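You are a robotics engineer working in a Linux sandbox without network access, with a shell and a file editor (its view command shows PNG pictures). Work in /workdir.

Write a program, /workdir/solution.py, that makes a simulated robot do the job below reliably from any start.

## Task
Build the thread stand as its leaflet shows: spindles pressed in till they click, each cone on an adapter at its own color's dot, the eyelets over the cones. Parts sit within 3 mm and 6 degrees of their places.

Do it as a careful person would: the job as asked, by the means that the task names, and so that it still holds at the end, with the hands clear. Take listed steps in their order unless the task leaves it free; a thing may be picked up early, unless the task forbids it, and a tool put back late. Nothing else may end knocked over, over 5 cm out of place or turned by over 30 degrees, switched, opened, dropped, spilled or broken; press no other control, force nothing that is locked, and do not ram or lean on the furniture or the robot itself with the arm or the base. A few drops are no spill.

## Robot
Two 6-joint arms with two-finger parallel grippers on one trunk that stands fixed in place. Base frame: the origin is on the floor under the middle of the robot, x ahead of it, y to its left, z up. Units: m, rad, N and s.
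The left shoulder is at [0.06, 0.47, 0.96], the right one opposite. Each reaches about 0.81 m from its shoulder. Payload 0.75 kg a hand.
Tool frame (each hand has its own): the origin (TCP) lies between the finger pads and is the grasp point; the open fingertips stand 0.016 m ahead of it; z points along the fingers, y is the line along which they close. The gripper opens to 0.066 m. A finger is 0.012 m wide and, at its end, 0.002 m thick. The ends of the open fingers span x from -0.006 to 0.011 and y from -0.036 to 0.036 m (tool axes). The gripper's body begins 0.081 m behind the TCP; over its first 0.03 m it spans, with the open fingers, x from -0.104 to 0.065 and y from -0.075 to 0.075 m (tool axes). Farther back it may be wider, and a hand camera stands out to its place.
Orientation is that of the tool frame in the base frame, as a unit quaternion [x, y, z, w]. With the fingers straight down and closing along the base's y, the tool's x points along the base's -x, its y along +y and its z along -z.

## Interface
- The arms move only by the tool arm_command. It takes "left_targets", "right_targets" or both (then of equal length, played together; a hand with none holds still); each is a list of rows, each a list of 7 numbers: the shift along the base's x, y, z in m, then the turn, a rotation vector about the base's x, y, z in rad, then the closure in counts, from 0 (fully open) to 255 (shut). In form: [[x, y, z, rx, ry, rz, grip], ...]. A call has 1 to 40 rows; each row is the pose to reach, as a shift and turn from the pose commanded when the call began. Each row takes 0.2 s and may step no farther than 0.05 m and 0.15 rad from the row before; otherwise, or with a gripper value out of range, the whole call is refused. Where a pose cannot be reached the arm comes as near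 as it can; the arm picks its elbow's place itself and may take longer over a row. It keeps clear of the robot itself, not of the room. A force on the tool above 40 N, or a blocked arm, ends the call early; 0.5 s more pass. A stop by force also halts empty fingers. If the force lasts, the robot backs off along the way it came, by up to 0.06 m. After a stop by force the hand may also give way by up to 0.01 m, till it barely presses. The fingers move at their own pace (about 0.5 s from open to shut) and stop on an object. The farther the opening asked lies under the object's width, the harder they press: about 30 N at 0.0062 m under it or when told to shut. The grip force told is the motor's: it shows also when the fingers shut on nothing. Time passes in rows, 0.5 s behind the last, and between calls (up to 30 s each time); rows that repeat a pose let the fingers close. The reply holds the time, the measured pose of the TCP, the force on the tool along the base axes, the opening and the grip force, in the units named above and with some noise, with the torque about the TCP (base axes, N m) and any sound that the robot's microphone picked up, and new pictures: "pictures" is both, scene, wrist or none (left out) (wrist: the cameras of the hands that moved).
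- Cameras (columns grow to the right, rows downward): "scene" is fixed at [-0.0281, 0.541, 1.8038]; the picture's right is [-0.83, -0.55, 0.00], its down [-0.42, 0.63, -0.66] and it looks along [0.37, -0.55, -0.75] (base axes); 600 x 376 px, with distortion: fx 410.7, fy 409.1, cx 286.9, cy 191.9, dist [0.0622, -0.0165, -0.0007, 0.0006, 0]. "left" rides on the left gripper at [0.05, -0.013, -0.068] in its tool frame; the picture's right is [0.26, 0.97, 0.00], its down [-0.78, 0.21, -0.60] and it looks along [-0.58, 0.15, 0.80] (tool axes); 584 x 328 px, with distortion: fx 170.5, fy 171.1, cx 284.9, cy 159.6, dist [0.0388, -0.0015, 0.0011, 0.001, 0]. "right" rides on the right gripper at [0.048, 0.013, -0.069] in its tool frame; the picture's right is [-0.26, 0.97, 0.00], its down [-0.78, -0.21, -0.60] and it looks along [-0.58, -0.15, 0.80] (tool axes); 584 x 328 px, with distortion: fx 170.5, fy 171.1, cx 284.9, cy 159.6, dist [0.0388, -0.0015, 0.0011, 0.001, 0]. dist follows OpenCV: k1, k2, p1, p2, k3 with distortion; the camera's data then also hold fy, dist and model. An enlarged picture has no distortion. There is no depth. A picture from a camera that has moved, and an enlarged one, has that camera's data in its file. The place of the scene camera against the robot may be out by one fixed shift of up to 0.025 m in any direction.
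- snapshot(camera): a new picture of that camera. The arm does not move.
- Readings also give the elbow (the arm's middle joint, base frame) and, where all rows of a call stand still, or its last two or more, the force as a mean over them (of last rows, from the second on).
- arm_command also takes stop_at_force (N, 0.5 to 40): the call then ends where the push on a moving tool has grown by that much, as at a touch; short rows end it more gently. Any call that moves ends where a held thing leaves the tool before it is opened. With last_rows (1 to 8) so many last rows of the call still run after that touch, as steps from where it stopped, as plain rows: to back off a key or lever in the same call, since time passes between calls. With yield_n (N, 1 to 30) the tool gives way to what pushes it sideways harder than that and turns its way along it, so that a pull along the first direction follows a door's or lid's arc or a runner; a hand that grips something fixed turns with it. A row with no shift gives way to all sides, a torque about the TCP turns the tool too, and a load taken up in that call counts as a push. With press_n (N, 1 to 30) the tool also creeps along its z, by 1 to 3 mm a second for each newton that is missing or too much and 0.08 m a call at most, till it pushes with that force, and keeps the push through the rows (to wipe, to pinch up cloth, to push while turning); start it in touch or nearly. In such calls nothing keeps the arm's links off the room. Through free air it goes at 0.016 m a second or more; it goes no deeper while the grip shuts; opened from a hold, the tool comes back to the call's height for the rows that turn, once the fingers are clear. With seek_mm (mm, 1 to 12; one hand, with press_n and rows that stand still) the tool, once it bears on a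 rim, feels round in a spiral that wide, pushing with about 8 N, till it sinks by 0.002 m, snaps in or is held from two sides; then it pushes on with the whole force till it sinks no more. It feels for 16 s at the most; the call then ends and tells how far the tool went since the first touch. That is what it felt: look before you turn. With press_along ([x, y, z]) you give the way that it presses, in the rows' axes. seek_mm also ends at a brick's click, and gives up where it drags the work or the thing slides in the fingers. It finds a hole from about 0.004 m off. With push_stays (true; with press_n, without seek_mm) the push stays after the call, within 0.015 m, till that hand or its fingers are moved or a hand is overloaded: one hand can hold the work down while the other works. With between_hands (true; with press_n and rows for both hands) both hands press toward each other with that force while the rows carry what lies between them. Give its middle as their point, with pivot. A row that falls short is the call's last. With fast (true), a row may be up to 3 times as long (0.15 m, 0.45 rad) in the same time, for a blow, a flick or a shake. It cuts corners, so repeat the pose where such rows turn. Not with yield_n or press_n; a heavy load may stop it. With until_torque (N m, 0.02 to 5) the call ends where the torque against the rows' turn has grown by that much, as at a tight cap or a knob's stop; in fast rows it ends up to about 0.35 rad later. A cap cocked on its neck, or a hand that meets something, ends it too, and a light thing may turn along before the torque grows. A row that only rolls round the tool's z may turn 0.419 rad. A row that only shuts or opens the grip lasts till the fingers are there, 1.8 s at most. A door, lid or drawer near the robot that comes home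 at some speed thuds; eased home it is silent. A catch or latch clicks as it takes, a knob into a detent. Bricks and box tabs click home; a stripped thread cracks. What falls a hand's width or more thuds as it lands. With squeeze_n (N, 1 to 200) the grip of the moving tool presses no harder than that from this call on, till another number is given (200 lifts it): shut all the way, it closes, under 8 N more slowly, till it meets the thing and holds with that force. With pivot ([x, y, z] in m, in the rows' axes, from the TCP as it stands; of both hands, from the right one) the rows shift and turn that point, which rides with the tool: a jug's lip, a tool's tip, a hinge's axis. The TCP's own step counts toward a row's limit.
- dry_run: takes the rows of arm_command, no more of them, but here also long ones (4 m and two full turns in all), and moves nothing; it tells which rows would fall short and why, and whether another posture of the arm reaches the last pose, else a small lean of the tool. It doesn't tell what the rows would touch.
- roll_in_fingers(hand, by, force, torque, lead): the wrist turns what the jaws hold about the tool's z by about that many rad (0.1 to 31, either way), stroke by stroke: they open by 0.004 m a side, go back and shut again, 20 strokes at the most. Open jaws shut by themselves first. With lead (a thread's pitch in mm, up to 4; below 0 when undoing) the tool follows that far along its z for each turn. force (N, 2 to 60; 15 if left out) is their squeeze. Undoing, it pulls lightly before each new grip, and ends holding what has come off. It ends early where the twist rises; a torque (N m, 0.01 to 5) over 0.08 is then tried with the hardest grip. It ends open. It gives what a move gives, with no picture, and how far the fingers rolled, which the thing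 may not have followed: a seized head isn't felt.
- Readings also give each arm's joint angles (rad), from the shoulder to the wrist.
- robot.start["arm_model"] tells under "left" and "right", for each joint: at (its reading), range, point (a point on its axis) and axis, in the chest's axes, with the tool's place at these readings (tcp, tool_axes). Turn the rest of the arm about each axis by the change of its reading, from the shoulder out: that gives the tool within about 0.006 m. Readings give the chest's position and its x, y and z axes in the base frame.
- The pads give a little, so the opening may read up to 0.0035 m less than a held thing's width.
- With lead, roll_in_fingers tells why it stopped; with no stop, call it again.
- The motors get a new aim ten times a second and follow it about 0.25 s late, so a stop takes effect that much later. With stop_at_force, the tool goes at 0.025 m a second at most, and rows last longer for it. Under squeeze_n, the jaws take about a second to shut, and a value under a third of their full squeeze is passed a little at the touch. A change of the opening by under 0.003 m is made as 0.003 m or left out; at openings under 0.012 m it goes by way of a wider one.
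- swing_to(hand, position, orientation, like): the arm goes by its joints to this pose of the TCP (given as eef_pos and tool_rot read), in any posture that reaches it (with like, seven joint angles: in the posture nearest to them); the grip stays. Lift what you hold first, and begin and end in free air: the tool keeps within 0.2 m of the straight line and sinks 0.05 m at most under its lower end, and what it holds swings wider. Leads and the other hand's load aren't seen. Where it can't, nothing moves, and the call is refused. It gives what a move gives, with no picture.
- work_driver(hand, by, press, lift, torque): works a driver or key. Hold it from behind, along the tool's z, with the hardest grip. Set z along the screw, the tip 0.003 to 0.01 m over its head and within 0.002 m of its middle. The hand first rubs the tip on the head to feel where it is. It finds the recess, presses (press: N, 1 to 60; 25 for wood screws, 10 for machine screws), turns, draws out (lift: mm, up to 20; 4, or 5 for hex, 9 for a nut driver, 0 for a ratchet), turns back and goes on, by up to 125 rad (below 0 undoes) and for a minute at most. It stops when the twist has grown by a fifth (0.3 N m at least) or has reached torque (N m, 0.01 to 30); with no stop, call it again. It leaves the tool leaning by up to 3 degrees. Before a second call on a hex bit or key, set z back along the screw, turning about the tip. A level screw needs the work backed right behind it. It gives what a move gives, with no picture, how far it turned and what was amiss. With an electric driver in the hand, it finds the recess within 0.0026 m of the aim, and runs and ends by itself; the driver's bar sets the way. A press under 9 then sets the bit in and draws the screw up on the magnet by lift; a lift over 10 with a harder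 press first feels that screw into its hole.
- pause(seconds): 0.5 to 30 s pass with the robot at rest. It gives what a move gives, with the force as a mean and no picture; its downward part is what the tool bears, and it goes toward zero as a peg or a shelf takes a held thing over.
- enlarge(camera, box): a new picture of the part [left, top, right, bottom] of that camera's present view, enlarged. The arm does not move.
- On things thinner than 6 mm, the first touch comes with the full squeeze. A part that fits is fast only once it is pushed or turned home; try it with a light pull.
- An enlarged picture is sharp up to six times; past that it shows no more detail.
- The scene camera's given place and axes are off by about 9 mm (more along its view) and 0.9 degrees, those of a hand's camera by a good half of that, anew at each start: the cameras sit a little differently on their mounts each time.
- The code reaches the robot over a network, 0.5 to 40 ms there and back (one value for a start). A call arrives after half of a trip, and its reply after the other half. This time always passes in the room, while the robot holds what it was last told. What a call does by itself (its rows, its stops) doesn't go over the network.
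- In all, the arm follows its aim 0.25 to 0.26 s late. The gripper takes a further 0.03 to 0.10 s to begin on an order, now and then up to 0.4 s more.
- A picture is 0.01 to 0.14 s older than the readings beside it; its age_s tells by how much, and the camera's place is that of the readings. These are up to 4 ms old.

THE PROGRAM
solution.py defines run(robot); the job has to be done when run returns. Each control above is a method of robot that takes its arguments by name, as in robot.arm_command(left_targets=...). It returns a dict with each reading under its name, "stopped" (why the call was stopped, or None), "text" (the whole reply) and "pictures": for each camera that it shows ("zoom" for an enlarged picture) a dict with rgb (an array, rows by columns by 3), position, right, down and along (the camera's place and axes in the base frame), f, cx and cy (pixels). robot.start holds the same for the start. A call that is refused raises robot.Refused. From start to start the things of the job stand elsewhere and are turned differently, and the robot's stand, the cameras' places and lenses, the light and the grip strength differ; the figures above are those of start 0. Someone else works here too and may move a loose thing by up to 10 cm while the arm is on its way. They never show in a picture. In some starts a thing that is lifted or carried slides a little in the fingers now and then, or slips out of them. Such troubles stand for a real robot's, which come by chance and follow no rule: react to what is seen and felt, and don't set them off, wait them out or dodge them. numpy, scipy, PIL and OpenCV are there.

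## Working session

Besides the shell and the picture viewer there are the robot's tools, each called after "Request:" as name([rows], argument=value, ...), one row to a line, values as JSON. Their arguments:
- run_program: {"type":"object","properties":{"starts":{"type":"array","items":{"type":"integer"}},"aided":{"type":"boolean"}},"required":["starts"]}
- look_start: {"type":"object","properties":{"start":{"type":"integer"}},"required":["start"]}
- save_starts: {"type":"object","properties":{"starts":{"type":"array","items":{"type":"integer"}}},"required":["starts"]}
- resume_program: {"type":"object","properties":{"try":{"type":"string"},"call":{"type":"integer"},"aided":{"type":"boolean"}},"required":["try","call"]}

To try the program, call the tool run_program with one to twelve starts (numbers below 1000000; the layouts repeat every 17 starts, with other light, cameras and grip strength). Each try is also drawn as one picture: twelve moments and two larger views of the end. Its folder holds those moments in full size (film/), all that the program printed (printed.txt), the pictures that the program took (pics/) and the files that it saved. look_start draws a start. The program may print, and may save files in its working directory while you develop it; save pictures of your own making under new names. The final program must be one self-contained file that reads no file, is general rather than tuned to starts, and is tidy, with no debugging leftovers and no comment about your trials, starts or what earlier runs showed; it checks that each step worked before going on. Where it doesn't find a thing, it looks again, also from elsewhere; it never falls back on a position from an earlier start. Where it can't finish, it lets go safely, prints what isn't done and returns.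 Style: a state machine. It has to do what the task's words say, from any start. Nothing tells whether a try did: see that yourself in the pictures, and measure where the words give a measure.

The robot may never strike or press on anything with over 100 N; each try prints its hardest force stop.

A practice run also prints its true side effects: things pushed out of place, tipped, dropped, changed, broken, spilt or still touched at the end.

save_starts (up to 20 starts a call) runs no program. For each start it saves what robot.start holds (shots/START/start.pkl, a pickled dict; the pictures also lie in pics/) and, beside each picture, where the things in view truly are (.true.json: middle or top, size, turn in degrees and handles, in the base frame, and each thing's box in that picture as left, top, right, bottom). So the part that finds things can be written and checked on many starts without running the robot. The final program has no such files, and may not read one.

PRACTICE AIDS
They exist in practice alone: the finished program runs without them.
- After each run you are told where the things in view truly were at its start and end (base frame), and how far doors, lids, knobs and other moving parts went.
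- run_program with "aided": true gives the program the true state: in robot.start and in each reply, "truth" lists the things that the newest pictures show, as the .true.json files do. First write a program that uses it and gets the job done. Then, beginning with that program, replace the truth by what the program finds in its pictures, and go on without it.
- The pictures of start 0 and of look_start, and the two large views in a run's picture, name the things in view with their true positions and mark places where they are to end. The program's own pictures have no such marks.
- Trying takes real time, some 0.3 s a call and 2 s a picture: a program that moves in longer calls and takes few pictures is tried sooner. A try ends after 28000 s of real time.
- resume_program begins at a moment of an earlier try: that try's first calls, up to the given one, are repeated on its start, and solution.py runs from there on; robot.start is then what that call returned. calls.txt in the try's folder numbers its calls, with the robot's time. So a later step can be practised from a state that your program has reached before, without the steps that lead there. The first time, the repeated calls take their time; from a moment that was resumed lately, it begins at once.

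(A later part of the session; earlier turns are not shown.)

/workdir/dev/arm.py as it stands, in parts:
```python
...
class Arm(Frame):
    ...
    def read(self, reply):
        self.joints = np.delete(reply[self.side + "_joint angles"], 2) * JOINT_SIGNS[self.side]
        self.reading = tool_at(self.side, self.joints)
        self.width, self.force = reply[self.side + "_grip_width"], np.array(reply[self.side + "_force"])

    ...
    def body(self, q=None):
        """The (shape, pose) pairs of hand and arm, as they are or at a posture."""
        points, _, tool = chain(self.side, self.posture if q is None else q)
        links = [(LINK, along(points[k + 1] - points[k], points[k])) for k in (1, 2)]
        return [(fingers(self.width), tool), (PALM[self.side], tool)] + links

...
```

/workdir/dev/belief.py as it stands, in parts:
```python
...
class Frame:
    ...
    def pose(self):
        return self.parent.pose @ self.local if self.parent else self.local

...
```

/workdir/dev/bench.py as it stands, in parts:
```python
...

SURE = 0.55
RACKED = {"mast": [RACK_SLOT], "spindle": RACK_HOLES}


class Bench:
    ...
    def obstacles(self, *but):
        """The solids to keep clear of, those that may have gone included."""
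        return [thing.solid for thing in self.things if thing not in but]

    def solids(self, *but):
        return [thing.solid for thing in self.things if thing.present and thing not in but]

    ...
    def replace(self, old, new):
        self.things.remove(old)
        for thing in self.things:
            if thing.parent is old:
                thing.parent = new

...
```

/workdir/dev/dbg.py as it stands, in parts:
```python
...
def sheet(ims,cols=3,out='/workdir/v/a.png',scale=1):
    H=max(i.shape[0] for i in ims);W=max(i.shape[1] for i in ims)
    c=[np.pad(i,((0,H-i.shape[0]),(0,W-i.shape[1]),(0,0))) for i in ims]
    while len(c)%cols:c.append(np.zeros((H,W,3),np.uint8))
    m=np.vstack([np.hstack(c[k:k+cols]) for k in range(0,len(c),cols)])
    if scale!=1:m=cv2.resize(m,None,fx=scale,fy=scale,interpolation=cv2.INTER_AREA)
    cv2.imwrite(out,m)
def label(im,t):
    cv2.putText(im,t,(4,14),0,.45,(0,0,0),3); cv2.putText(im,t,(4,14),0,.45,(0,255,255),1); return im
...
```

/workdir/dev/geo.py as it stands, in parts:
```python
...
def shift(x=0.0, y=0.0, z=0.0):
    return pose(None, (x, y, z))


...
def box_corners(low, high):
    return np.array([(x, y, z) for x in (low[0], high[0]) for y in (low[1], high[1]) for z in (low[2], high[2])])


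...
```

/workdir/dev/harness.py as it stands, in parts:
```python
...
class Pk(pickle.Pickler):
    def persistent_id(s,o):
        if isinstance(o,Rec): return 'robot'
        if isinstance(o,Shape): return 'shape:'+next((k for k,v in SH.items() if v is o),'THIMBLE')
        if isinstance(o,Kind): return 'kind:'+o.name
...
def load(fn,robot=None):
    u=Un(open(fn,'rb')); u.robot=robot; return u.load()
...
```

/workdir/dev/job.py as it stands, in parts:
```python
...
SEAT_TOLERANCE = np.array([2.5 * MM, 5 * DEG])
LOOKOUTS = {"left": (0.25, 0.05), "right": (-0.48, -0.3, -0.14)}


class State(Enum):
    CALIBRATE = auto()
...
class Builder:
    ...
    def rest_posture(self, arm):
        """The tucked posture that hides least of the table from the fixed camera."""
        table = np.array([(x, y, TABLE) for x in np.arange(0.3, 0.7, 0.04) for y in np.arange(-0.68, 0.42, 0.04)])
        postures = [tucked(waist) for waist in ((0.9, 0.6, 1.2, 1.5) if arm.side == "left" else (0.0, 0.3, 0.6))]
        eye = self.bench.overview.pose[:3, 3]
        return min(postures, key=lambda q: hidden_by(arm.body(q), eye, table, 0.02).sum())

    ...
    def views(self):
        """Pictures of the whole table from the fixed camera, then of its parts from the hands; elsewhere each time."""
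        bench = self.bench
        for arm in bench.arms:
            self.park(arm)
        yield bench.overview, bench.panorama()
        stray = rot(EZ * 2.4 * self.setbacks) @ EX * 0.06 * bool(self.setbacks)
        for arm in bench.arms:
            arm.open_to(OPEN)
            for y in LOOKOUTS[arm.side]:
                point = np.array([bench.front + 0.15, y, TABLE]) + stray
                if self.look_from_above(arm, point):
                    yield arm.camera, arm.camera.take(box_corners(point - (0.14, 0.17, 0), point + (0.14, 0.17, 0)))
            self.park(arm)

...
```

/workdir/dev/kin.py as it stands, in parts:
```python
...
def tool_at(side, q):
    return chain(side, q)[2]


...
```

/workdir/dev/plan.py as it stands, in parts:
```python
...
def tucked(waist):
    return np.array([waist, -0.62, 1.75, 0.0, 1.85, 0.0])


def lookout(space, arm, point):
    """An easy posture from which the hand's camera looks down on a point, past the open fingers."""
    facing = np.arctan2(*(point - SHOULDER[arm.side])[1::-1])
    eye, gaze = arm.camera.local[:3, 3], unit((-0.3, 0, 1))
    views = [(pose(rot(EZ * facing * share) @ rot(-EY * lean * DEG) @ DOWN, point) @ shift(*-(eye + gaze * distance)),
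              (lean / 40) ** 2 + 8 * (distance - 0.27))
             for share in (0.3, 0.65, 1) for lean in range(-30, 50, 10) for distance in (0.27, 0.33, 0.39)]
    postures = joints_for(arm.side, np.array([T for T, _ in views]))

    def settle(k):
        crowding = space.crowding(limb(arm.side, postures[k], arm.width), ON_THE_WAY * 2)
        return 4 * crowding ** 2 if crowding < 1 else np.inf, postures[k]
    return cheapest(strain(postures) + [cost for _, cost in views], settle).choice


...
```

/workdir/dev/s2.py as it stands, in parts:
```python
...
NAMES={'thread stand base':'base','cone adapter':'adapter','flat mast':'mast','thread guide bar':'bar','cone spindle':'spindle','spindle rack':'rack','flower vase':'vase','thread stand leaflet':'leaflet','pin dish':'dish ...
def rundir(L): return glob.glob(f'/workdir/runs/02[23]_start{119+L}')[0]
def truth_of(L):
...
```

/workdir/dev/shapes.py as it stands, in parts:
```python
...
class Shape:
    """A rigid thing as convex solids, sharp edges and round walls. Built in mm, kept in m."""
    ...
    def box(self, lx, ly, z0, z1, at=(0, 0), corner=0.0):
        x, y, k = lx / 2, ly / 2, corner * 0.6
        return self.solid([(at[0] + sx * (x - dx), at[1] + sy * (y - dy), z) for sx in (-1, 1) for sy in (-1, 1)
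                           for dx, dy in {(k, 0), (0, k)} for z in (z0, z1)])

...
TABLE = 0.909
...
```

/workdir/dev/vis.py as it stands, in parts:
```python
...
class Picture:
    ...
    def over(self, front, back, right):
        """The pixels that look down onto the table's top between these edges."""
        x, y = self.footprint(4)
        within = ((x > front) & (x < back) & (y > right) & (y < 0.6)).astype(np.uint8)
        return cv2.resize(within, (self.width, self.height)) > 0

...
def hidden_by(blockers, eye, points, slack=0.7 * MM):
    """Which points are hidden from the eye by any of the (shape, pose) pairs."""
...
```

```bash
cd /workdir/dev; cat dbg.py; WHY=rack python s3.py 0 2>&1 | tail -30
```

```text
from vis import *
import pickle
def draw(pic,items,k=1,blockers=(),im=None,col=(255,0,255)):
    if im is None: im=cv2.resize(pic.rgb[...,::-1],None,fx=k,fy=k,interpolation=cv2.INTER_CUBIC)
    for shape,T in items:
        for u in outline(pic,shape,T,blockers).pixels:
            cv2.circle(im,(int(((u[0]+.5)*k-.5)*16),int(((u[1]+.5)*k-.5)*16)),12,col,-1,cv2.LINE_AA,4)
    return im
def sheet(ims,cols=3,out='/workdir/v/a.png',scale=1):
    H=max(i.shape[0] for i in ims);W=max(i.shape[1] for i in ims)
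    c=[np.pad(i,((0,H-i.shape[0]),(0,W-i.shape[1]),(0,0))) for i in ims]
    while len(c)%cols:c.append(np.zeros((H,W,3),np.uint8))
    m=np.vstack([np.hstack(c[k:k+cols]) for k in range(0,len(c),cols)])
    if scale!=1:m=cv2.resize(m,None,fx=scale,fy=scale,interpolation=cv2.INTER_AREA)
    cv2.imwrite(out,m)
def label(im,t):
    cv2.putText(im,t,(4,14),0,.45,(0,0,0),3); cv2.putText(im,t,(4,14),0,.45,(0,255,255),1); return im
def mmdeg(d): return np.round(np.asarray(d)*[1e3,1e3,1e3,57.3,57.3,57.3],1)
scene rack blob 2324 [883.99 598.1 ] guesses 2
   [412.12 112.96] yaw 167 room False spill 0.14 -> [418.88 116.25] yaw 166 tilt 0 sh 0.69 cov 0.62 sup 48 spill 0.01
   [383.1 116.8] yaw -12 room False spill 0.20 -> [371.48 119.67] yaw -14 tilt 0 sh 0.66 cov 0.51 sup 18 spill 0.25
left rack blob 14234 [184.57 100.56] guesses 2
   [449.63 119.7 ] yaw -10 room True spill 0.00 -> [445.55 113.54] yaw -9 tilt 0 sh 0.66 cov 0.82 sup 77 spill 0.01
   [539.75  74.64] yaw 40 room False spill 0.19 -> [528.34  74.17] yaw 35 tilt 0 sh 0.19 cov 0.95 sup 7 spill 0.18
   left new rack [0.45 0.11] sh0.67 cov0.82 sup78 d[ 0.   0.3 -0.5 -0.1 -0.  -0. ]
   left rack [0.44 0.12] sh0.68 cov0.73 sup87 d[ -1.8 -11.2  -3.5   0.9  -0.8   0. ]
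0 32s 3 off [  8. -11.] worst 18 rack MISS mast[0.414, -0.01]; MISS spindle[0.427, 0.043]; YAW rack -11/-14.0; MISS thimble[0.59, -0.02]; FALSE spindle [0.45 0.08] q0.85
['base 0.82', 'leaflet 0.64', 'vase 0.36', 'dish 0.59', 'red cone 0.74', 'yellow cone 0.69', 'green cone 0.71', 'blue cone 0.80', 'bar 0.62', 'spindle 0.85', 'adapter 0.76', 'adapter 0.75', 'adapter 0.72', 'rack 0.54', 'spindle 0.58', 'spool 0.43', 'spindle 0.55', 'spindle 0.67', 'adapter 0.65']
```

View /workdir/v/b.png

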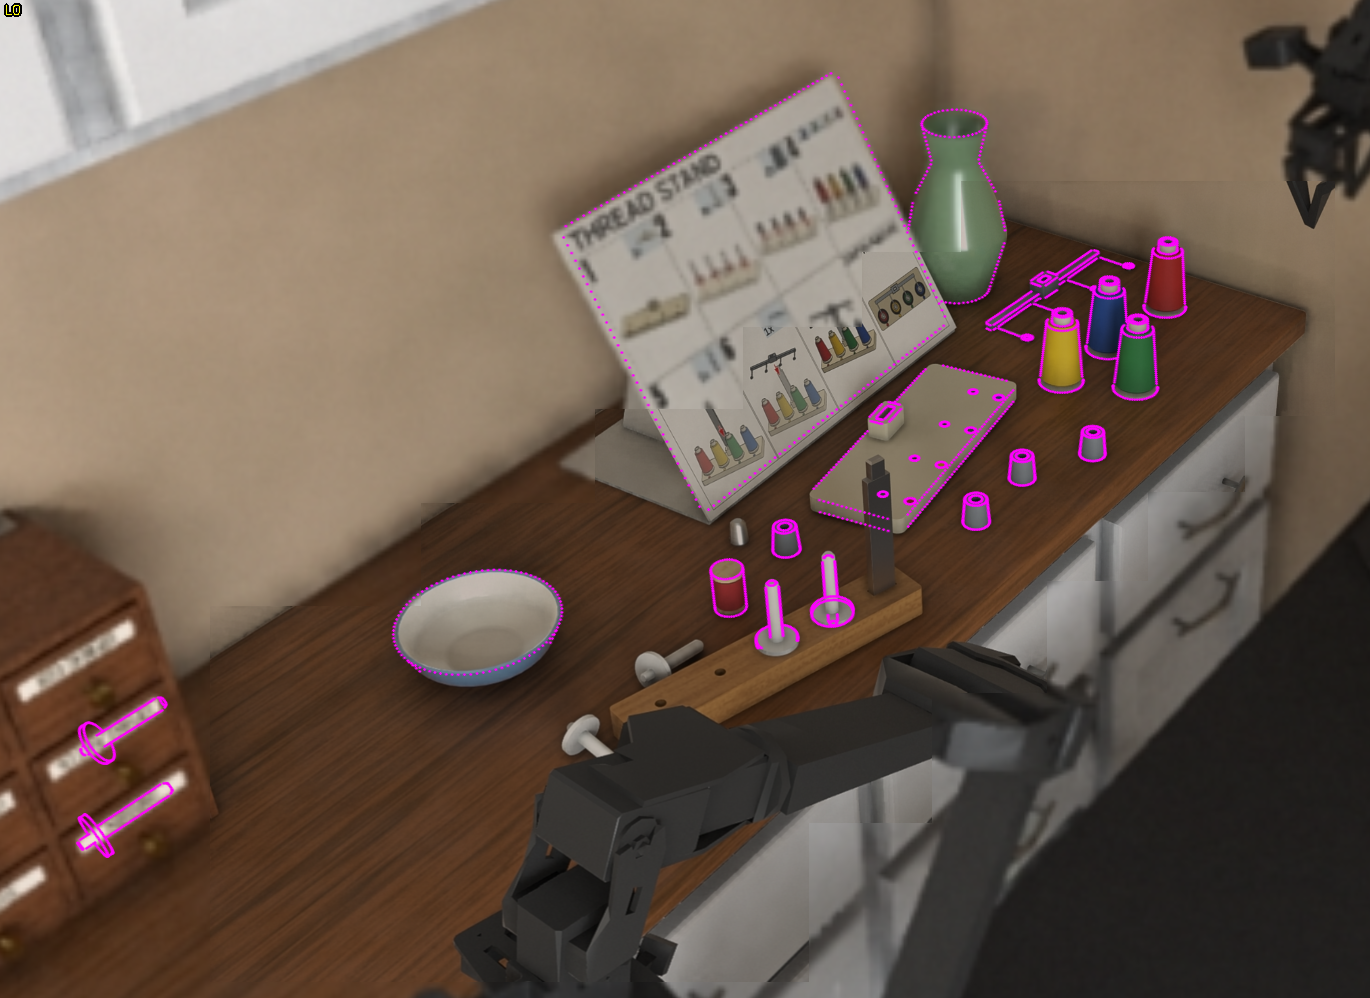

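```bash
cd /workdir/dev; cat > t2.py <<'E'
from s2 import *
ims=[]
table = np.array([(x, y, TABLE) for x in np.arange(0.3, 0.7, 0.02) for y in np.arange(-0.68, 0.42, 0.02)])
for L in range(17):
    B=load(glob.glob(rundir(L)+'/st/0000*')[0]); b=B.bench; eye=b.overview.pose[:3,3]
    out=[]
    for a in b.arms:
        C=[tucked(w) for w in ((0.9,1.5) if a.side=='left' else (0,.6))]
        if a.side=='left': C+=[np.array(q) for q in ((1.2,-.2,2.0,0,1.3,0),(1.5,-.2,2.0,0,1.3,0),(1.5,0.1,2.0,0,1.0,0),(1.2,0.1,1.9,0,1.1,0),(1.7,-.2,2.2,0,1.1,0))]
        out.append([int(100*hidden_by(a.body(q),eye,table,0.005).mean()) for q in C])
    print(L,eye,out)
    ims.append(label(b.arms[0].camera.view.rgb[...,::-1].copy(),str(L)))
print([tool_at('left',q)[:3,3] for q in C and [np.array(q) for q in ((1.2,-.2,2.0,0,1.3,0),(1.5,-.2,2.0,0,1.3,0),(1.5,0.1,2.0,0,1.0,0),(1.2,0.1,1.9,0,1.1,0))]])
sheet(ims,4,scale=.6)
E
python t2.py
```

```text
0 [-0.44  1.02  1.99] [[25, 20, 9, 8, 3, 5, 6], [0, 0]]
1 [-0.08  0.56  1.72] [[1, 0, 0, 0, 0, 0, 0], [0, 0]]
2 [0.2  0.42 1.72] [[0, 0, 0, 0, 0, 0, 0], [0, 0]]
3 [-0.45  1.08  1.91] [[34, 31, 16, 13, 7, 9, 11], [0, 0]]
4 [-0.08  0.49  1.74] [[0, 0, 0, 0, 0, 0, 0], [0, 0]]
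5 [0.09 0.62 2.06] [[0, 0, 0, 0, 0, 0, 0], [0, 0]]
6 [-0.14  0.48  1.81] [[0, 0, 0, 0, 0, 0, 0], [0, 0]]
7 [ 0.14 -0.12  2.  ] [[0, 0, 0, 0, 0, 0, 0], [3, 3]]
8 [-0.02  0.51  1.88] [[0, 0, 0, 0, 0, 0, 0], [0, 0]]
9 [ 0.06 -0.52  1.84] [[0, 0, 0, 0, 0, 0, 0], [10, 8]]
10 [-0.17  0.6   1.59] [[21, 22, 8, 8, 0, 0, 8], [0, 0]]
11 [0.01 0.56 1.79] [[0, 0, 0, 0, 0, 0, 0], [0, 0]]
12 [-0.18  0.56  1.58] [[18, 22, 7, 8, 0, 0, 7], [0, 0]]
13 [0.08 0.44 1.91] [[0, 0, 0, 0, 0, 0, 0], [0, 0]]
14 [-0.21  0.58  1.62] [[17, 20, 7, 7, 0, 0, 7], [0, 0]]
15 [-0.14  0.73  1.93] [[3, 0, 0, 0, 0, 0, 0], [0, 0]]
16 [ 0.09 -0.04  1.98] [[0, 0, 0, 0, 0, 0, 0], [2, 5]]
[array([0.17, 0.75, 1.  ]), array([0.08, 0.77, 1.  ]), array([0.09, 0.83, 0.9 ]), array([0.19, 0.82, 0.93])]
```

View /workdir/v/a.png

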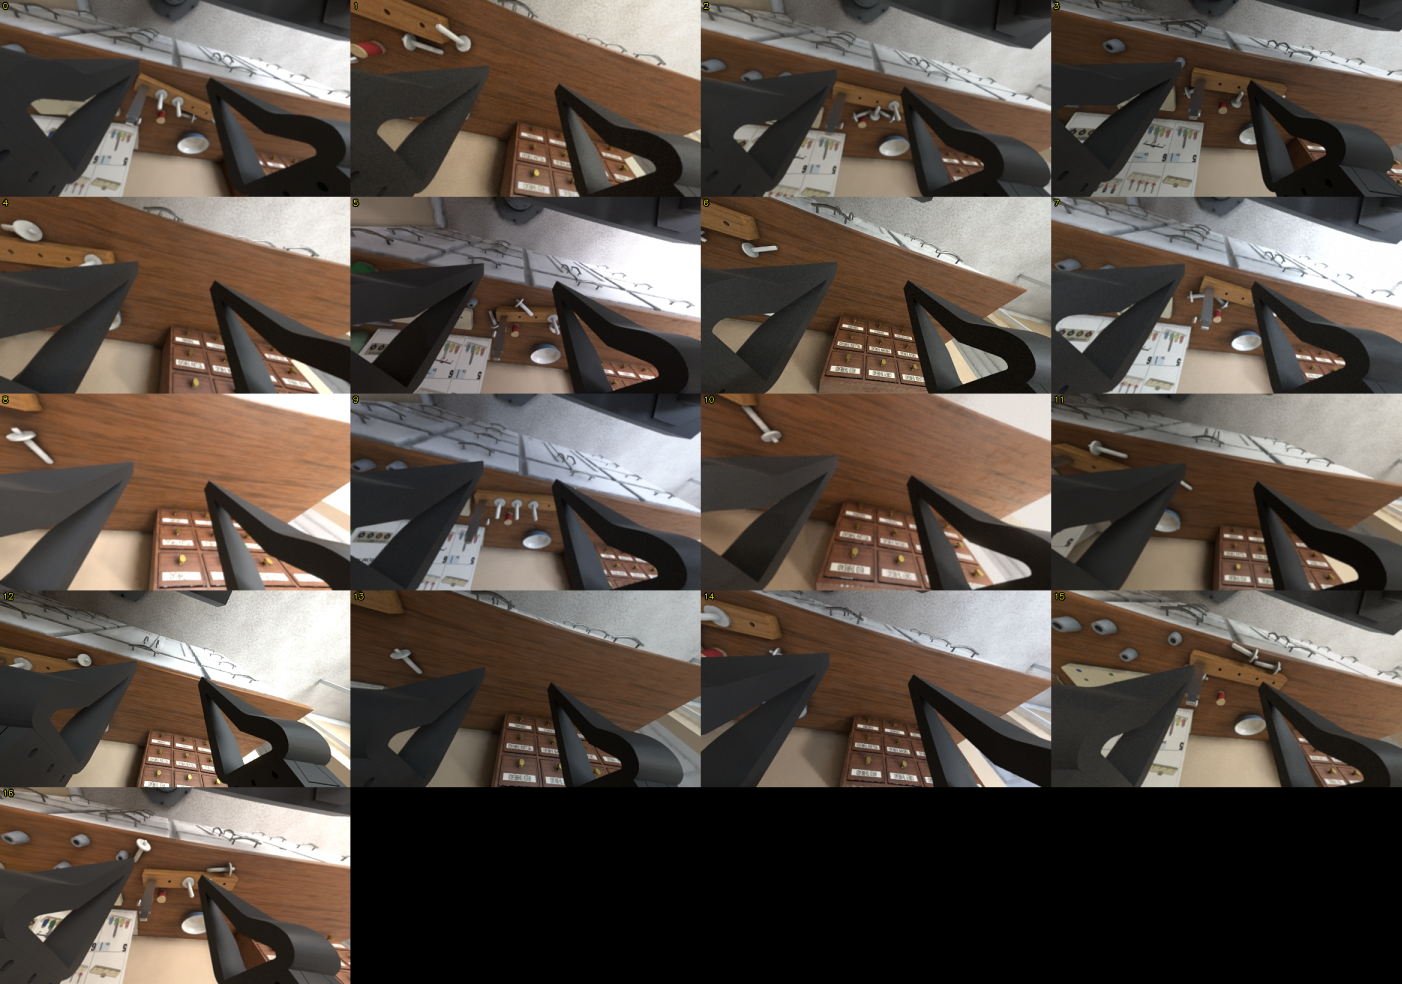

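```bash
cd /workdir/dev; cat > t2.py <<'E'
from s2 import *
import collections
R=collections.defaultdict(list)
for L in range(17):
    for t in truth_of(L): R[t['name']].append(t)
for n,ts in R.items():
    c=np.array([t['centre'] for t in ts]); print(n,len(ts),c.min(0),c.max(0),ts[0].get('size'))
eyes=[]
for L in range(17):
    B=load(glob.glob(rundir(L)+'/st/0000*')[0]); b=B.bench; eyes.append(b.overview.pose[:3,3])
table = np.array([(x, y, TABLE) for x in np.arange(0.3, 0.7, 0.02) for y in np.arange(-0.68, 0.42, 0.02)])
a=b.arms[0]
for q in ((1.5,0,1.55,0,1.5,0),(1.2,0,1.55,0,1.5,0),(1.5,-.1,1.65,0,1.6,0),(1.8,0,1.55,0,1.5,0),(1.5,0.2,1.3,0,1.8,0),(1.5,0.3,1.2,0,2.0,0)):
    q=np.array(q); print(q,tool_at('left',q)[:3,3],[int(100*hidden_by(a.body(q),eye,table,0.005).mean()) for eye in eyes])
E
python t2.py
```

```text
thread stand base 17 [ 0.47 -0.29  0.93] [ 0.58 -0.16  0.93] [0.264, 0.1, 0.038]
cone adapter 68 [ 0.32 -0.39  0.92] [0.54 0.01 0.92] [0.025, 0.025, 0.026]
red thread cone 17 [ 0.34 -0.65  0.95] [ 0.49 -0.44  0.95] [0.046, 0.046, 0.082]
yellow thread cone 17 [ 0.44 -0.51  0.95] [ 0.54 -0.35  0.95] [0.046, 0.046, 0.082]
green thread cone 17 [ 0.33 -0.49  0.95] [ 0.47 -0.32  0.95] [0.046, 0.046, 0.082]
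blue thread cone 17 [ 0.38 -0.64  0.95] [ 0.56 -0.44  0.95] [0.046, 0.046, 0.082]
flat mast 17 [ 0.36 -0.08  0.99] [0.51 0.07 0.99] [0.024, 0.008, 0.158]
thread guide bar 17 [ 0.51 -0.58  0.92] [ 0.64 -0.44  0.92] [0.21, 0.063, 0.016]
cone spindle 68 [ 0.31 -0.08  0.92] [0.57 0.36 0.96] [0.036, 0.036, 0.075]
spindle rack 17 [0.36 0.04 0.92] [0.49 0.18 0.92] [0.29, 0.048, 0.028]
thread stand leaflet 16 [ 0.69 -0.29  1.04] [ 0.79 -0.11  1.04] [0.42, 0.193, 0.265]
flower vase 17 [ 0.65 -0.57  1.01] [ 0.75 -0.47  1.01] [0.112, 0.107, 0.201]
thimble 17 [ 0.54 -0.07  0.92] [0.64 0.03 0.92] [0.02, 0.02, 0.022]
red thread drawer 7 [0.72 0.49 1.09] [0.77 0.59 1.09] None
pin dish 5 [0.61 0.18 0.93] [0.66 0.28 0.93] [0.14, 0.133, 0.042]
spool of red thread 4 [0.48 0.04 0.93] [0.59 0.11 0.93] [0.029, 0.028, 0.042]
yellow thread drawer 1 [0.77 0.54 1.01] [0.77 0.54 1.01] None
spares drawer 1 [ 0.52 -0.49  0.75] [ 0.52 -0.49  0.75] None
[1.5  0.   1.55 0.   1.5  0.  ] [0.09 0.85 1.07] [6, 0, 0, 11, 0, 0, 0, 0, 0, 0, 2, 0, 1, 0, 1, 0, 0]
[1.2  0.   1.55 0.   1.5  0.  ] [0.2  0.82 1.07] [8, 0, 0, 15, 0, 0, 0, 0, 0, 0, 3, 0, 1, 0, 2, 0, 0]
[ 1.5  -0.1   1.65  0.    1.6   0.  ] [0.08 0.8  1.07] [7, 0, 0, 14, 0, 0, 0, 0, 0, 0, 5, 0, 5, 0, 4, 0, 0]
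[1.8  0.   1.55 0.   1.5  0.  ] [-0.03  0.84  1.07] [4, 0, 0, 8, 0, 0, 0, 0, 0, 0, 3, 0, 1, 0, 2, 0, 0]
[1.5 0.2 1.3 0.  1.8 0. ] [0.09 0.85 1.07] [2, 0, 0, 6, 0, 0, 0, 0, 0, 0, 0, 0, 0, 0, 0, 0, 0]
[1.5 0.3 1.2 0.  2.  0. ] [0.09 0.84 1.06] [1, 0, 0, 3, 0, 0, 0, 0, 0, 0, 0, 0, 0, 0, 0, 0, 0]
```

```bash
cd /workdir/dev; python - <<'E'
import re
def sub(fn,a,b):
    s=open(fn).read(); assert s.count(a)==1,(fn,a,s.count(a)); open(fn,'w').write(s.replace(a,b))
sub('vis.py','(y < 0.6)).astype(np.uint8)','(y < 0.5)).astype(np.uint8)')
sub('bench.py','''SURE = 0.55
''','''SURE = 0.55
# The table's far left corner is for the chest of drawers: it is neither searched nor entered.
CORNER = Shape(grain=40.0).box(300, 500, 0, 250), shift(0.79, 0.63, TABLE)
''')
sub('bench.py','return [thing.solid for thing in self.things if thing not in but]','return [thing.solid for thing in self.things if thing not in but] + [CORNER]')
sub('bench.py','return [thing.solid for thing in self.things if thing.present and thing not in but]','return [thing.solid for thing in self.things if thing.present and thing not in but] + [CORNER]')
sub('job.py','''        postures = [tucked(waist) for waist in ((0.9, 0.6, 1.2, 1.5) if arm.side == "left" else (0.0, 0.3, 0.6))]
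        eye = self.bench.overview.pose[:3, 3]
        return min(postures, key=lambda q: hidden_by(arm.body(q), eye, table, 0.02).sum())''','''        eye = self.bench.overview.pose[:3, 3]
        return min(REST_POSTURES[arm.side], key=lambda q: hidden_by(arm.body(q), eye, table, 0.005).sum() // 4)''')
sub('job.py','''"right": (-0.48, -0.3, -0.14)}
''','''"right": (-0.48, -0.3, -0.14)}
REST_POSTURES = {"left": [tucked(0.9), tucked(1.5), np.array([1.5, 0.3, 1.2, 0.0, 1.9, 0.0])],
                 "right": [tucked(0.0), tucked(0.3), tucked(0.6)]}
''')
sub('job.py','"""The tucked posture that hides least','"""The posture at rest that hides least')
sub('job.py','point = np.array([bench.front + 0.15, y, TABLE]) + stray','point = np.array([bench.front + 0.11, y, TABLE]) + stray')
sub('job.py','box_corners(point - (0.14, 0.17, 0), point + (0.14, 0.17, 0))','box_corners(point - (0.11, 0.17, 0), point + (0.17, 0.17, 0))')
sub('plan.py','(lean / 40) ** 2 + 8 * (distance - 0.27))','(lean / 40) ** 2 + 8 * abs(distance - 0.33))')
E
grep -n "THIMBLE')" harness.py; sed -i "s/if isinstance(o,Shape): return 'shape:'+next((k for k,v in SH.items() if v is o),'THIMBLE')/if isinstance(o,Shape): return 'shape:'+next((k for k,v in SH.items() if v is o),'THIMBLE')/" harness.py; python -c "import harness"
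```

```text
31:        if isinstance(o,Shape): return 'shape:'+next((k for k,v in SH.items() if v is o),'THIMBLE')
```

Request:
run_program(starts=[136,139,140,145,146,148], aided=true)

```text
start 136: the program ran to its end; ended at 57 s after 27 calls; force stops 0; side effects: none; picture: runs/024_start136/film.png
truly, at the start (base frame, m): thread stand base middle [0.54, -0.229, 0.928], turned -80.0 degrees; cone adapter middle [0.544, -0.033, 0.922], turned -38.0 degrees; red thread cone middle [0.485, -0.613, 0.95], turned 161.0 degrees; cone adapter middle [0.424, -0.166, 0.922], turned 99.0 degrees; yellow thread cone middle [0.495, -0.42, 0.95], turned -93.0 degrees; cone adapter middle [0.429, -0.25, 0.922], turned 44.0 degrees; green thread cone middle [0.424, -0.451, 0.95], turned 1.0 degrees; cone adapter middle [0.395, -0.323, 0.922], turned -99.0 degrees; blue thread cone middle [0.491, -0.503, 0.95], turned -83.0 degrees; flat mast middle [0.414, -0.01, 0.994], turned -104.0 degrees; thread guide bar middle [0.594, -0.569, 0.917], turned -92.0 degrees; cone spindle middle [0.481, 0.269, 0.922], turned 104.0 degrees; cone spindle middle [0.511, 0.154, 0.922], turned -130.0 degrees; cone spindle middle [0.441, 0.099, 0.963], turned -104.0 degrees; cone spindle middle [0.427, 0.043, 0.963], turned -104.0 degrees; red thread drawer middle [0.766, 0.543, 1.086], slid to 0.0 (shut 0.0, open 0.135)
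truly, at the end (base frame, m): thread stand base middle [0.54, -0.229, 0.928], turned -80.0 degrees; cone adapter middle [0.544, -0.033, 0.922], turned -38.0 degrees; red thread cone middle [0.485, -0.613, 0.95], turned 161.0 degrees; cone adapter middle [0.424, -0.166, 0.922], turned 99.0 degrees; yellow thread cone middle [0.495, -0.42, 0.95], turned -93.0 degrees; cone adapter middle [0.429, -0.25, 0.922], turned 44.0 degrees; green thread cone middle [0.424, -0.451, 0.95], turned 1.0 degrees; cone adapter middle [0.395, -0.323, 0.922], turned -99.0 degrees; blue thread cone middle [0.491, -0.503, 0.95], turned -83.0 degrees; flat mast middle [0.414, -0.01, 0.994], turned -104.0 degrees; thread guide bar middle [0.594, -0.569, 0.917], turned -92.0 degrees; cone spindle middle [0.481, 0.269, 0.922], turned 104.0 degrees; cone spindle middle [0.511, 0.154, 0.922], turned -130.0 degrees; cone spindle middle [0.441, 0.099, 0.963], turned -104.0 degrees; cone spindle middle [0.427, 0.043, 0.963], turned -104.0 degrees
truly, parts that move: red thread drawer slides from 0 (shut) to 135 (open) mm: 0 at the start, 0 to 0 on the way, 0 at the end
done 0 calls 27 wall 79 cpu 20 rss 376

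start 139: the program ran to its end; ended at 59 s after 27 calls; force stops 0; side effects: none; picture: runs/024_start139/film.png
truly, at the start (base frame, m): thread stand base middle [0.477, -0.184, 0.928], turned -91.0 degrees; cone adapter middle [0.34, -0.17, 0.922], turned 45.0 degrees; red thread cone middle [0.383, -0.574, 0.95], turned 101.0 degrees; cone adapter middle [0.353, -0.032, 0.922], turned -10.0 degrees; yellow thread cone middle [0.436, -0.39, 0.95], turned -93.0 degrees; cone adapter middle [0.377, -0.327, 0.922], turned -7.0 degrees; green thread cone middle [0.333, -0.468, 0.95], turned -147.0 degrees; cone adapter middle [0.328, -0.337, 0.922], turned -67.0 degrees; blue thread cone middle [0.455, -0.5, 0.95], turned -174.0 degrees; flat mast middle [0.387, 0.03, 0.994], turned -91.0 degrees; thread guide bar middle [0.536, -0.445, 0.917], turned -90.0 degrees; cone spindle middle [0.428, 0.29, 0.922], turned 37.0 degrees; cone spindle middle [0.39, 0.199, 0.963], turned -91.0 degrees; cone spindle middle [0.435, 0.154, 0.935], turned 4.0 degrees; cone spindle middle [0.43, 0.013, 0.922], turned 71.0 degrees; spindle rack middle [0.389, 0.148, 0.923], turned -91.0 degrees
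truly, at the end (base frame, m): thread stand base middle [0.477, -0.184, 0.928], turned -91.0 degrees; cone adapter middle [0.34, -0.17, 0.922], turned 45.0 degrees; red thread cone middle [0.383, -0.574, 0.95], turned 101.0 degrees; cone adapter middle [0.353, -0.032, 0.922], turned -10.0 degrees; yellow thread cone middle [0.436, -0.39, 0.95], turned -93.0 degrees; cone adapter middle [0.377, -0.327, 0.922], turned -7.0 degrees; green thread cone middle [0.333, -0.468, 0.95], turned -147.0 degrees; cone adapter middle [0.328, -0.337, 0.922], turned -67.0 degrees; blue thread cone middle [0.455, -0.5, 0.95], turned -174.0 degrees; flat mast middle [0.387, 0.03, 0.994], turned -91.0 degrees; thread guide bar middle [0.536, -0.445, 0.917], turned -90.0 degrees; cone spindle middle [0.428, 0.29, 0.922], turned 37.0 degrees; cone spindle middle [0.39, 0.199, 0.963], turned -91.0 degrees; cone spindle middle [0.435, 0.154, 0.935], turned 4.0 degrees; cone spindle middle [0.43, 0.013, 0.922], turned 71.0 degrees
done 0 calls 27 wall 89 cpu 22 rss 417

start 140: the program ran to its end; ended at 56 s after 27 calls; force stops 0; side effects: none; picture: runs/024_start140/film.png
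truly, at the start (base frame, m): thread stand base middle [0.528, -0.176, 0.928], turned -95.0 degrees; cone adapter middle [0.42, -0.046, 0.922], turned 164.0 degrees; red thread cone middle [0.399, -0.44, 0.95], turned 140.0 degrees; cone adapter middle [0.423, -0.124, 0.922], turned 42.0 degrees; yellow thread cone middle [0.489, -0.404, 0.95], turned -149.0 degrees; cone adapter middle [0.41, -0.177, 0.922], turned -119.0 degrees; green thread cone middle [0.408, -0.351, 0.95], turned 59.0 degrees; cone adapter middle [0.416, -0.244, 0.922], turned -5.0 degrees; blue thread cone middle [0.482, -0.563, 0.95], turned 98.0 degrees; flat mast middle [0.506, 0.063, 0.994], turned -83.0 degrees; thread guide bar middle [0.586, -0.445, 0.917], turned -90.0 degrees; cone spindle middle [0.477, 0.289, 0.963], turned -83.0 degrees; cone spindle middle [0.45, 0.139, 0.922], turned -124.0 degrees; cone spindle middle [0.573, 0.151, 0.922], turned -20.0 degrees; cone spindle middle [0.433, 0.018, 0.922], turned -170.0 degrees; spindle rack middle [0.491, 0.18, 0.923], turned -83.0 degrees
truly, at the end (base frame, m): thread stand base middle [0.528, -0.176, 0.928], turned -95.0 degrees; cone adapter middle [0.42, -0.046, 0.922], turned 164.0 degrees; red thread cone middle [0.399, -0.44, 0.95], turned 140.0 degrees; cone adapter middle [0.423, -0.124, 0.922], turned 42.0 degrees; yellow thread cone middle [0.489, -0.404, 0.95], turned -149.0 degrees; cone adapter middle [0.41, -0.177, 0.922], turned -119.0 degrees; green thread cone middle [0.408, -0.351, 0.95], turned 59.0 degrees; cone adapter middle [0.416, -0.244, 0.922], turned -5.0 degrees; blue thread cone middle [0.482, -0.563, 0.95], turned 98.0 degrees; flat mast middle [0.506, 0.063, 0.994], turned -83.0 degrees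; thread guide bar middle [0.586, -0.445, 0.917], turned -90.0 degrees; cone spindle middle [0.477, 0.289, 0.963], turned -83.0 degrees; cone spindle middle [0.45, 0.139, 0.922], turned -124.0 degrees; cone spindle middle [0.573, 0.151, 0.922], turned -20.0 degrees; cone spindle middle [0.433, 0.018, 0.922], turned -170.0 degrees
done 0 calls 27 wall 82 cpu 20 rss 366

start 145: the program ran to its end; ended at 58 s after 27 calls; force stops 0; side effects: none; picture: runs/024_start145/film.png
truly, at the start (base frame, m): thread stand base middle [0.548, -0.171, 0.928], turned -93.0 degrees; cone adapter middle [0.447, -0.082, 0.922], turned 108.0 degrees; red thread cone middle [0.427, -0.526, 0.95], turned -169.0 degrees; cone adapter middle [0.438, -0.162, 0.922], turned 87.0 degrees; yellow thread cone middle [0.539, -0.408, 0.95], turned -135.0 degrees; cone adapter middle [0.437, -0.211, 0.922], turned -19.0 degrees; green thread cone middle [0.449, -0.357, 0.95], turned 164.0 degrees; cone adapter middle [0.452, -0.281, 0.922], turned -8.0 degrees; blue thread cone middle [0.539, -0.561, 0.95], turned -25.0 degrees; flat mast middle [0.496, 0.01, 0.994], turned -82.0 degrees; thread guide bar middle [0.634, -0.441, 0.917], turned -94.0 degrees; cone spindle middle [0.421, 0.294, 0.92], turned -156.0 degrees; cone spindle middle [0.474, 0.179, 0.963], turned -82.0 degrees; cone spindle middle [0.482, 0.121, 0.963], turned -82.0 degrees; cone spindle middle [0.489, 0.064, 0.963], turned -82.0 degrees; spindle rack middle [0.481, 0.127, 0.923], turned -82.0 degrees
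truly, at the end (base frame, m): thread stand base middle [0.548, -0.171, 0.928], turned -93.0 degrees; cone adapter middle [0.447, -0.082, 0.922], turned 108.0 degrees; red thread cone middle [0.427, -0.526, 0.95], turned -169.0 degrees; cone adapter middle [0.438, -0.162, 0.922], turned 87.0 degrees; yellow thread cone middle [0.539, -0.408, 0.95], turned -135.0 degrees; cone adapter middle [0.437, -0.211, 0.922], turned -19.0 degrees; green thread cone middle [0.449, -0.357, 0.95], turned 164.0 degrees; cone adapter middle [0.452, -0.281, 0.922], turned -8.0 degrees; blue thread cone middle [0.539, -0.561, 0.95], turned -25.0 degrees; flat mast middle [0.496, 0.01, 0.994], turned -82.0 degrees; thread guide bar middle [0.634, -0.441, 0.917], turned -94.0 degrees; cone spindle middle [0.421, 0.294, 0.92], turned -156.0 degrees; cone spindle middle [0.474, 0.179, 0.963], turned -82.0 degrees; cone spindle middle [0.482, 0.121, 0.963], turned -82.0 degrees; cone spindle middle [0.489, 0.064, 0.963], turned -82.0 degrees
done 0 calls 27 wall 84 cpu 20 rss 418

start 146: the program ran to its end; ended at 50 s after 27 calls; force stops 0; side effects: none; picture: runs/024_start146/film.png
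truly, at the start (base frame, m): thread stand base middle [0.466, -0.262, 0.928], turned -96.0 degrees; cone adapter middle [0.344, -0.11, 0.922], turned 2.0 degrees; red thread cone middle [0.376, -0.653, 0.95], turned -70.0 degrees; cone adapter middle [0.343, -0.178, 0.922], turned -89.0 degrees; yellow thread cone middle [0.437, -0.463, 0.95], turned -89.0 degrees; cone adapter middle [0.343, -0.288, 0.922], turned -62.0 degrees; green thread cone middle [0.362, -0.488, 0.95], turned -161.0 degrees; cone adapter middle [0.348, -0.386, 0.922], turned 165.0 degrees; blue thread cone middle [0.414, -0.559, 0.95], turned -99.0 degrees; flat mast middle [0.363, -0.032, 0.994], turned -98.0 degrees; thread guide bar middle [0.511, -0.52, 0.917], turned -89.0 degrees; cone spindle middle [0.455, 0.233, 0.922], turned -57.0 degrees; cone spindle middle [0.35, 0.183, 0.922], turned -169.0 degrees; cone spindle middle [0.38, 0.079, 0.963], turned -98.0 degrees; cone spindle middle [0.371, 0.022, 0.963], turned -98.0 degrees; thimble middle [0.54, -0.07, 0.92], turned 90.0 degrees
truly, at the end (base frame, m): thread stand base middle [0.466, -0.262, 0.928], turned -96.0 degrees; cone adapter middle [0.344, -0.11, 0.922], turned 2.0 degrees; red thread cone middle [0.376, -0.653, 0.95], turned -70.0 degrees; cone adapter middle [0.343, -0.178, 0.922], turned -89.0 degrees; yellow thread cone middle [0.437, -0.463, 0.95], turned -89.0 degrees; cone adapter middle [0.343, -0.288, 0.922], turned -62.0 degrees; green thread cone middle [0.362, -0.488, 0.95], turned -161.0 degrees; cone adapter middle [0.348, -0.386, 0.922], turned 165.0 degrees; blue thread cone middle [0.414, -0.559, 0.95], turned -99.0 degrees; flat mast middle [0.363, -0.032, 0.994], turned -98.0 degrees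; thread guide bar middle [0.511, -0.52, 0.917], turned -89.0 degrees; cone spindle middle [0.455, 0.233, 0.922], turned -57.0 degrees; cone spindle middle [0.35, 0.183, 0.922], turned -169.0 degrees; cone spindle middle [0.38, 0.079, 0.963], turned -98.0 degrees; cone spindle middle [0.371, 0.022, 0.963], turned -98.0 degrees
done 0 calls 27 wall 73 cpu 19 rss 346

start 148: the program ran to its end; ended at 67 s after 28 calls; force stops 0; side effects: none; picture: runs/024_start148/film.png
truly, at the start (base frame, m): thread stand base middle [0.577, -0.201, 0.928], turned -92.0 degrees; cone adapter middle [0.483, -0.081, 0.922], turned 165.0 degrees; red thread cone middle [0.492, -0.603, 0.95], turned -95.0 degrees; cone adapter middle [0.469, -0.189, 0.922], turned -106.0 degrees; yellow thread cone middle [0.535, -0.429, 0.95], turned -108.0 degrees; cone adapter middle [0.467, -0.274, 0.922], turned -81.0 degrees; green thread cone middle [0.452, -0.442, 0.95], turned -13.0 degrees; cone adapter middle [0.463, -0.359, 0.922], turned -150.0 degrees; blue thread cone middle [0.56, -0.539, 0.95], turned -87.0 degrees; flat mast middle [0.485, 0.02, 0.994], turned -87.0 degrees; thread guide bar middle [0.634, -0.508, 0.917], turned -89.0 degrees; cone spindle middle [0.51, 0.279, 0.922], turned 83.0 degrees; cone spindle middle [0.436, 0.209, 0.922], turned -5.0 degrees; cone spindle middle [0.524, 0.155, 0.934], turned 6.0 degrees; cone spindle middle [0.483, 0.074, 0.963], turned -87.0 degrees; spindle rack middle [0.479, 0.138, 0.923], turned -87.0 degrees
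truly, at the end (base frame, m): thread stand base middle [0.577, -0.201, 0.928], turned -92.0 degrees; cone adapter middle [0.483, -0.081, 0.922], turned 165.0 degrees; red thread cone middle [0.492, -0.603, 0.95], turned -95.0 degrees; cone adapter middle [0.469, -0.189, 0.922], turned -106.0 degrees; yellow thread cone middle [0.535, -0.429, 0.95], turned -108.0 degrees; cone adapter middle [0.467, -0.274, 0.922], turned -81.0 degrees; green thread cone middle [0.452, -0.442, 0.95], turned -13.0 degrees; cone adapter middle [0.463, -0.359, 0.922], turned -150.0 degrees; blue thread cone middle [0.56, -0.539, 0.95], turned -87.0 degrees; flat mast middle [0.485, 0.02, 0.994], turned -87.0 degrees; thread guide bar middle [0.634, -0.508, 0.917], turned -89.0 degrees; cone spindle middle [0.51, 0.279, 0.922], turned 83.0 degrees; cone spindle middle [0.436, 0.209, 0.922], turned -5.0 degrees; cone spindle middle [0.524, 0.155, 0.934], turned 6.0 degrees; cone spindle middle [0.483, 0.074, 0.963], turned -87.0 degrees
done 0 calls 28 wall 93 cpu 28 rss 275
```

```bash
cd /workdir/dev; python - <<'E'
s=open('s2.py').read()
s=s.replace("def rundir(L): return glob.glob(f'/workdir/runs/02[23]_start{119+L}')[0]","def rundir(L): return [d for d in sorted(glob.glob('/workdir/runs/02[234]_start*')) if int(d.split('start')[-1])%17==L][-1]")
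open('s2.py','w').write(s)
E
python s2.py
```

```text
0 rygb front 0.36 wall -0.67 off [-4.  1.] worst 13 vase YAW mast -11/-14.0
1 rygb front 0.34 wall -0.67 off [-5. -0.] worst 7 vase MISS thimble[0.59, 0.03]
2 rygb front 0.36 wall -0.68 off [4. 1.] worst 6 dish 
3 rygb front 0.31 wall -0.65 off [-1. -6.] worst 7 red cone MISS leaflet[0.69, -0.157]
4 rygb front 0.34 wall -0.65 off [ 4. -4.] worst 3 rack 
5 rygb front 0.44 wall -0.65 off [4. 1.] worst 5 vase MISS thimble[0.64, 0.03]
6 rygb front 0.29 wall -0.74 off [1. 4.] worst 7 vase MISS thimble[0.54, -0.07]
7 rygb front 0.36 wall -0.65 off [ 9. -8.] worst 11 adapter MISS thimble[0.59, 0.03]
8 rygb front 0.31 wall -0.69 off [-4. -2.] worst 4 vase MISS thimble[0.54, -0.02]; FALSE thimble [0.74 0.51] q0.32
9 rygb front 0.40 wall -0.65 off [-3. -1.] worst 4 vase MISS leaflet[0.794, -0.19]
10 rygb front 0.30 wall -0.71 off [1. 4.] worst 6 vase 
11 rygb front 0.35 wall -0.65 off [1. 3.] worst 5 vase 
12 rygb front 0.38 wall -0.71 off [-0. -3.] worst 12 vase MISS spindle[0.436, 0.209]; FALSE spindle [ 0.68 -0.05] q0.38
13 rygb front 0.34 wall -0.70 off [-0.  1.] worst 3 dish 
14 rygb front 0.28 wall -0.70 off [ 1. -2.] worst 11 vase MISS mast[0.368, -0.021]
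15 rygb front 0.30 wall -0.64 off [-2. -4.] worst 7 vase 
16 rygb front 0.30 wall -0.70 off [-1. -3.] worst 5 red cone 
```

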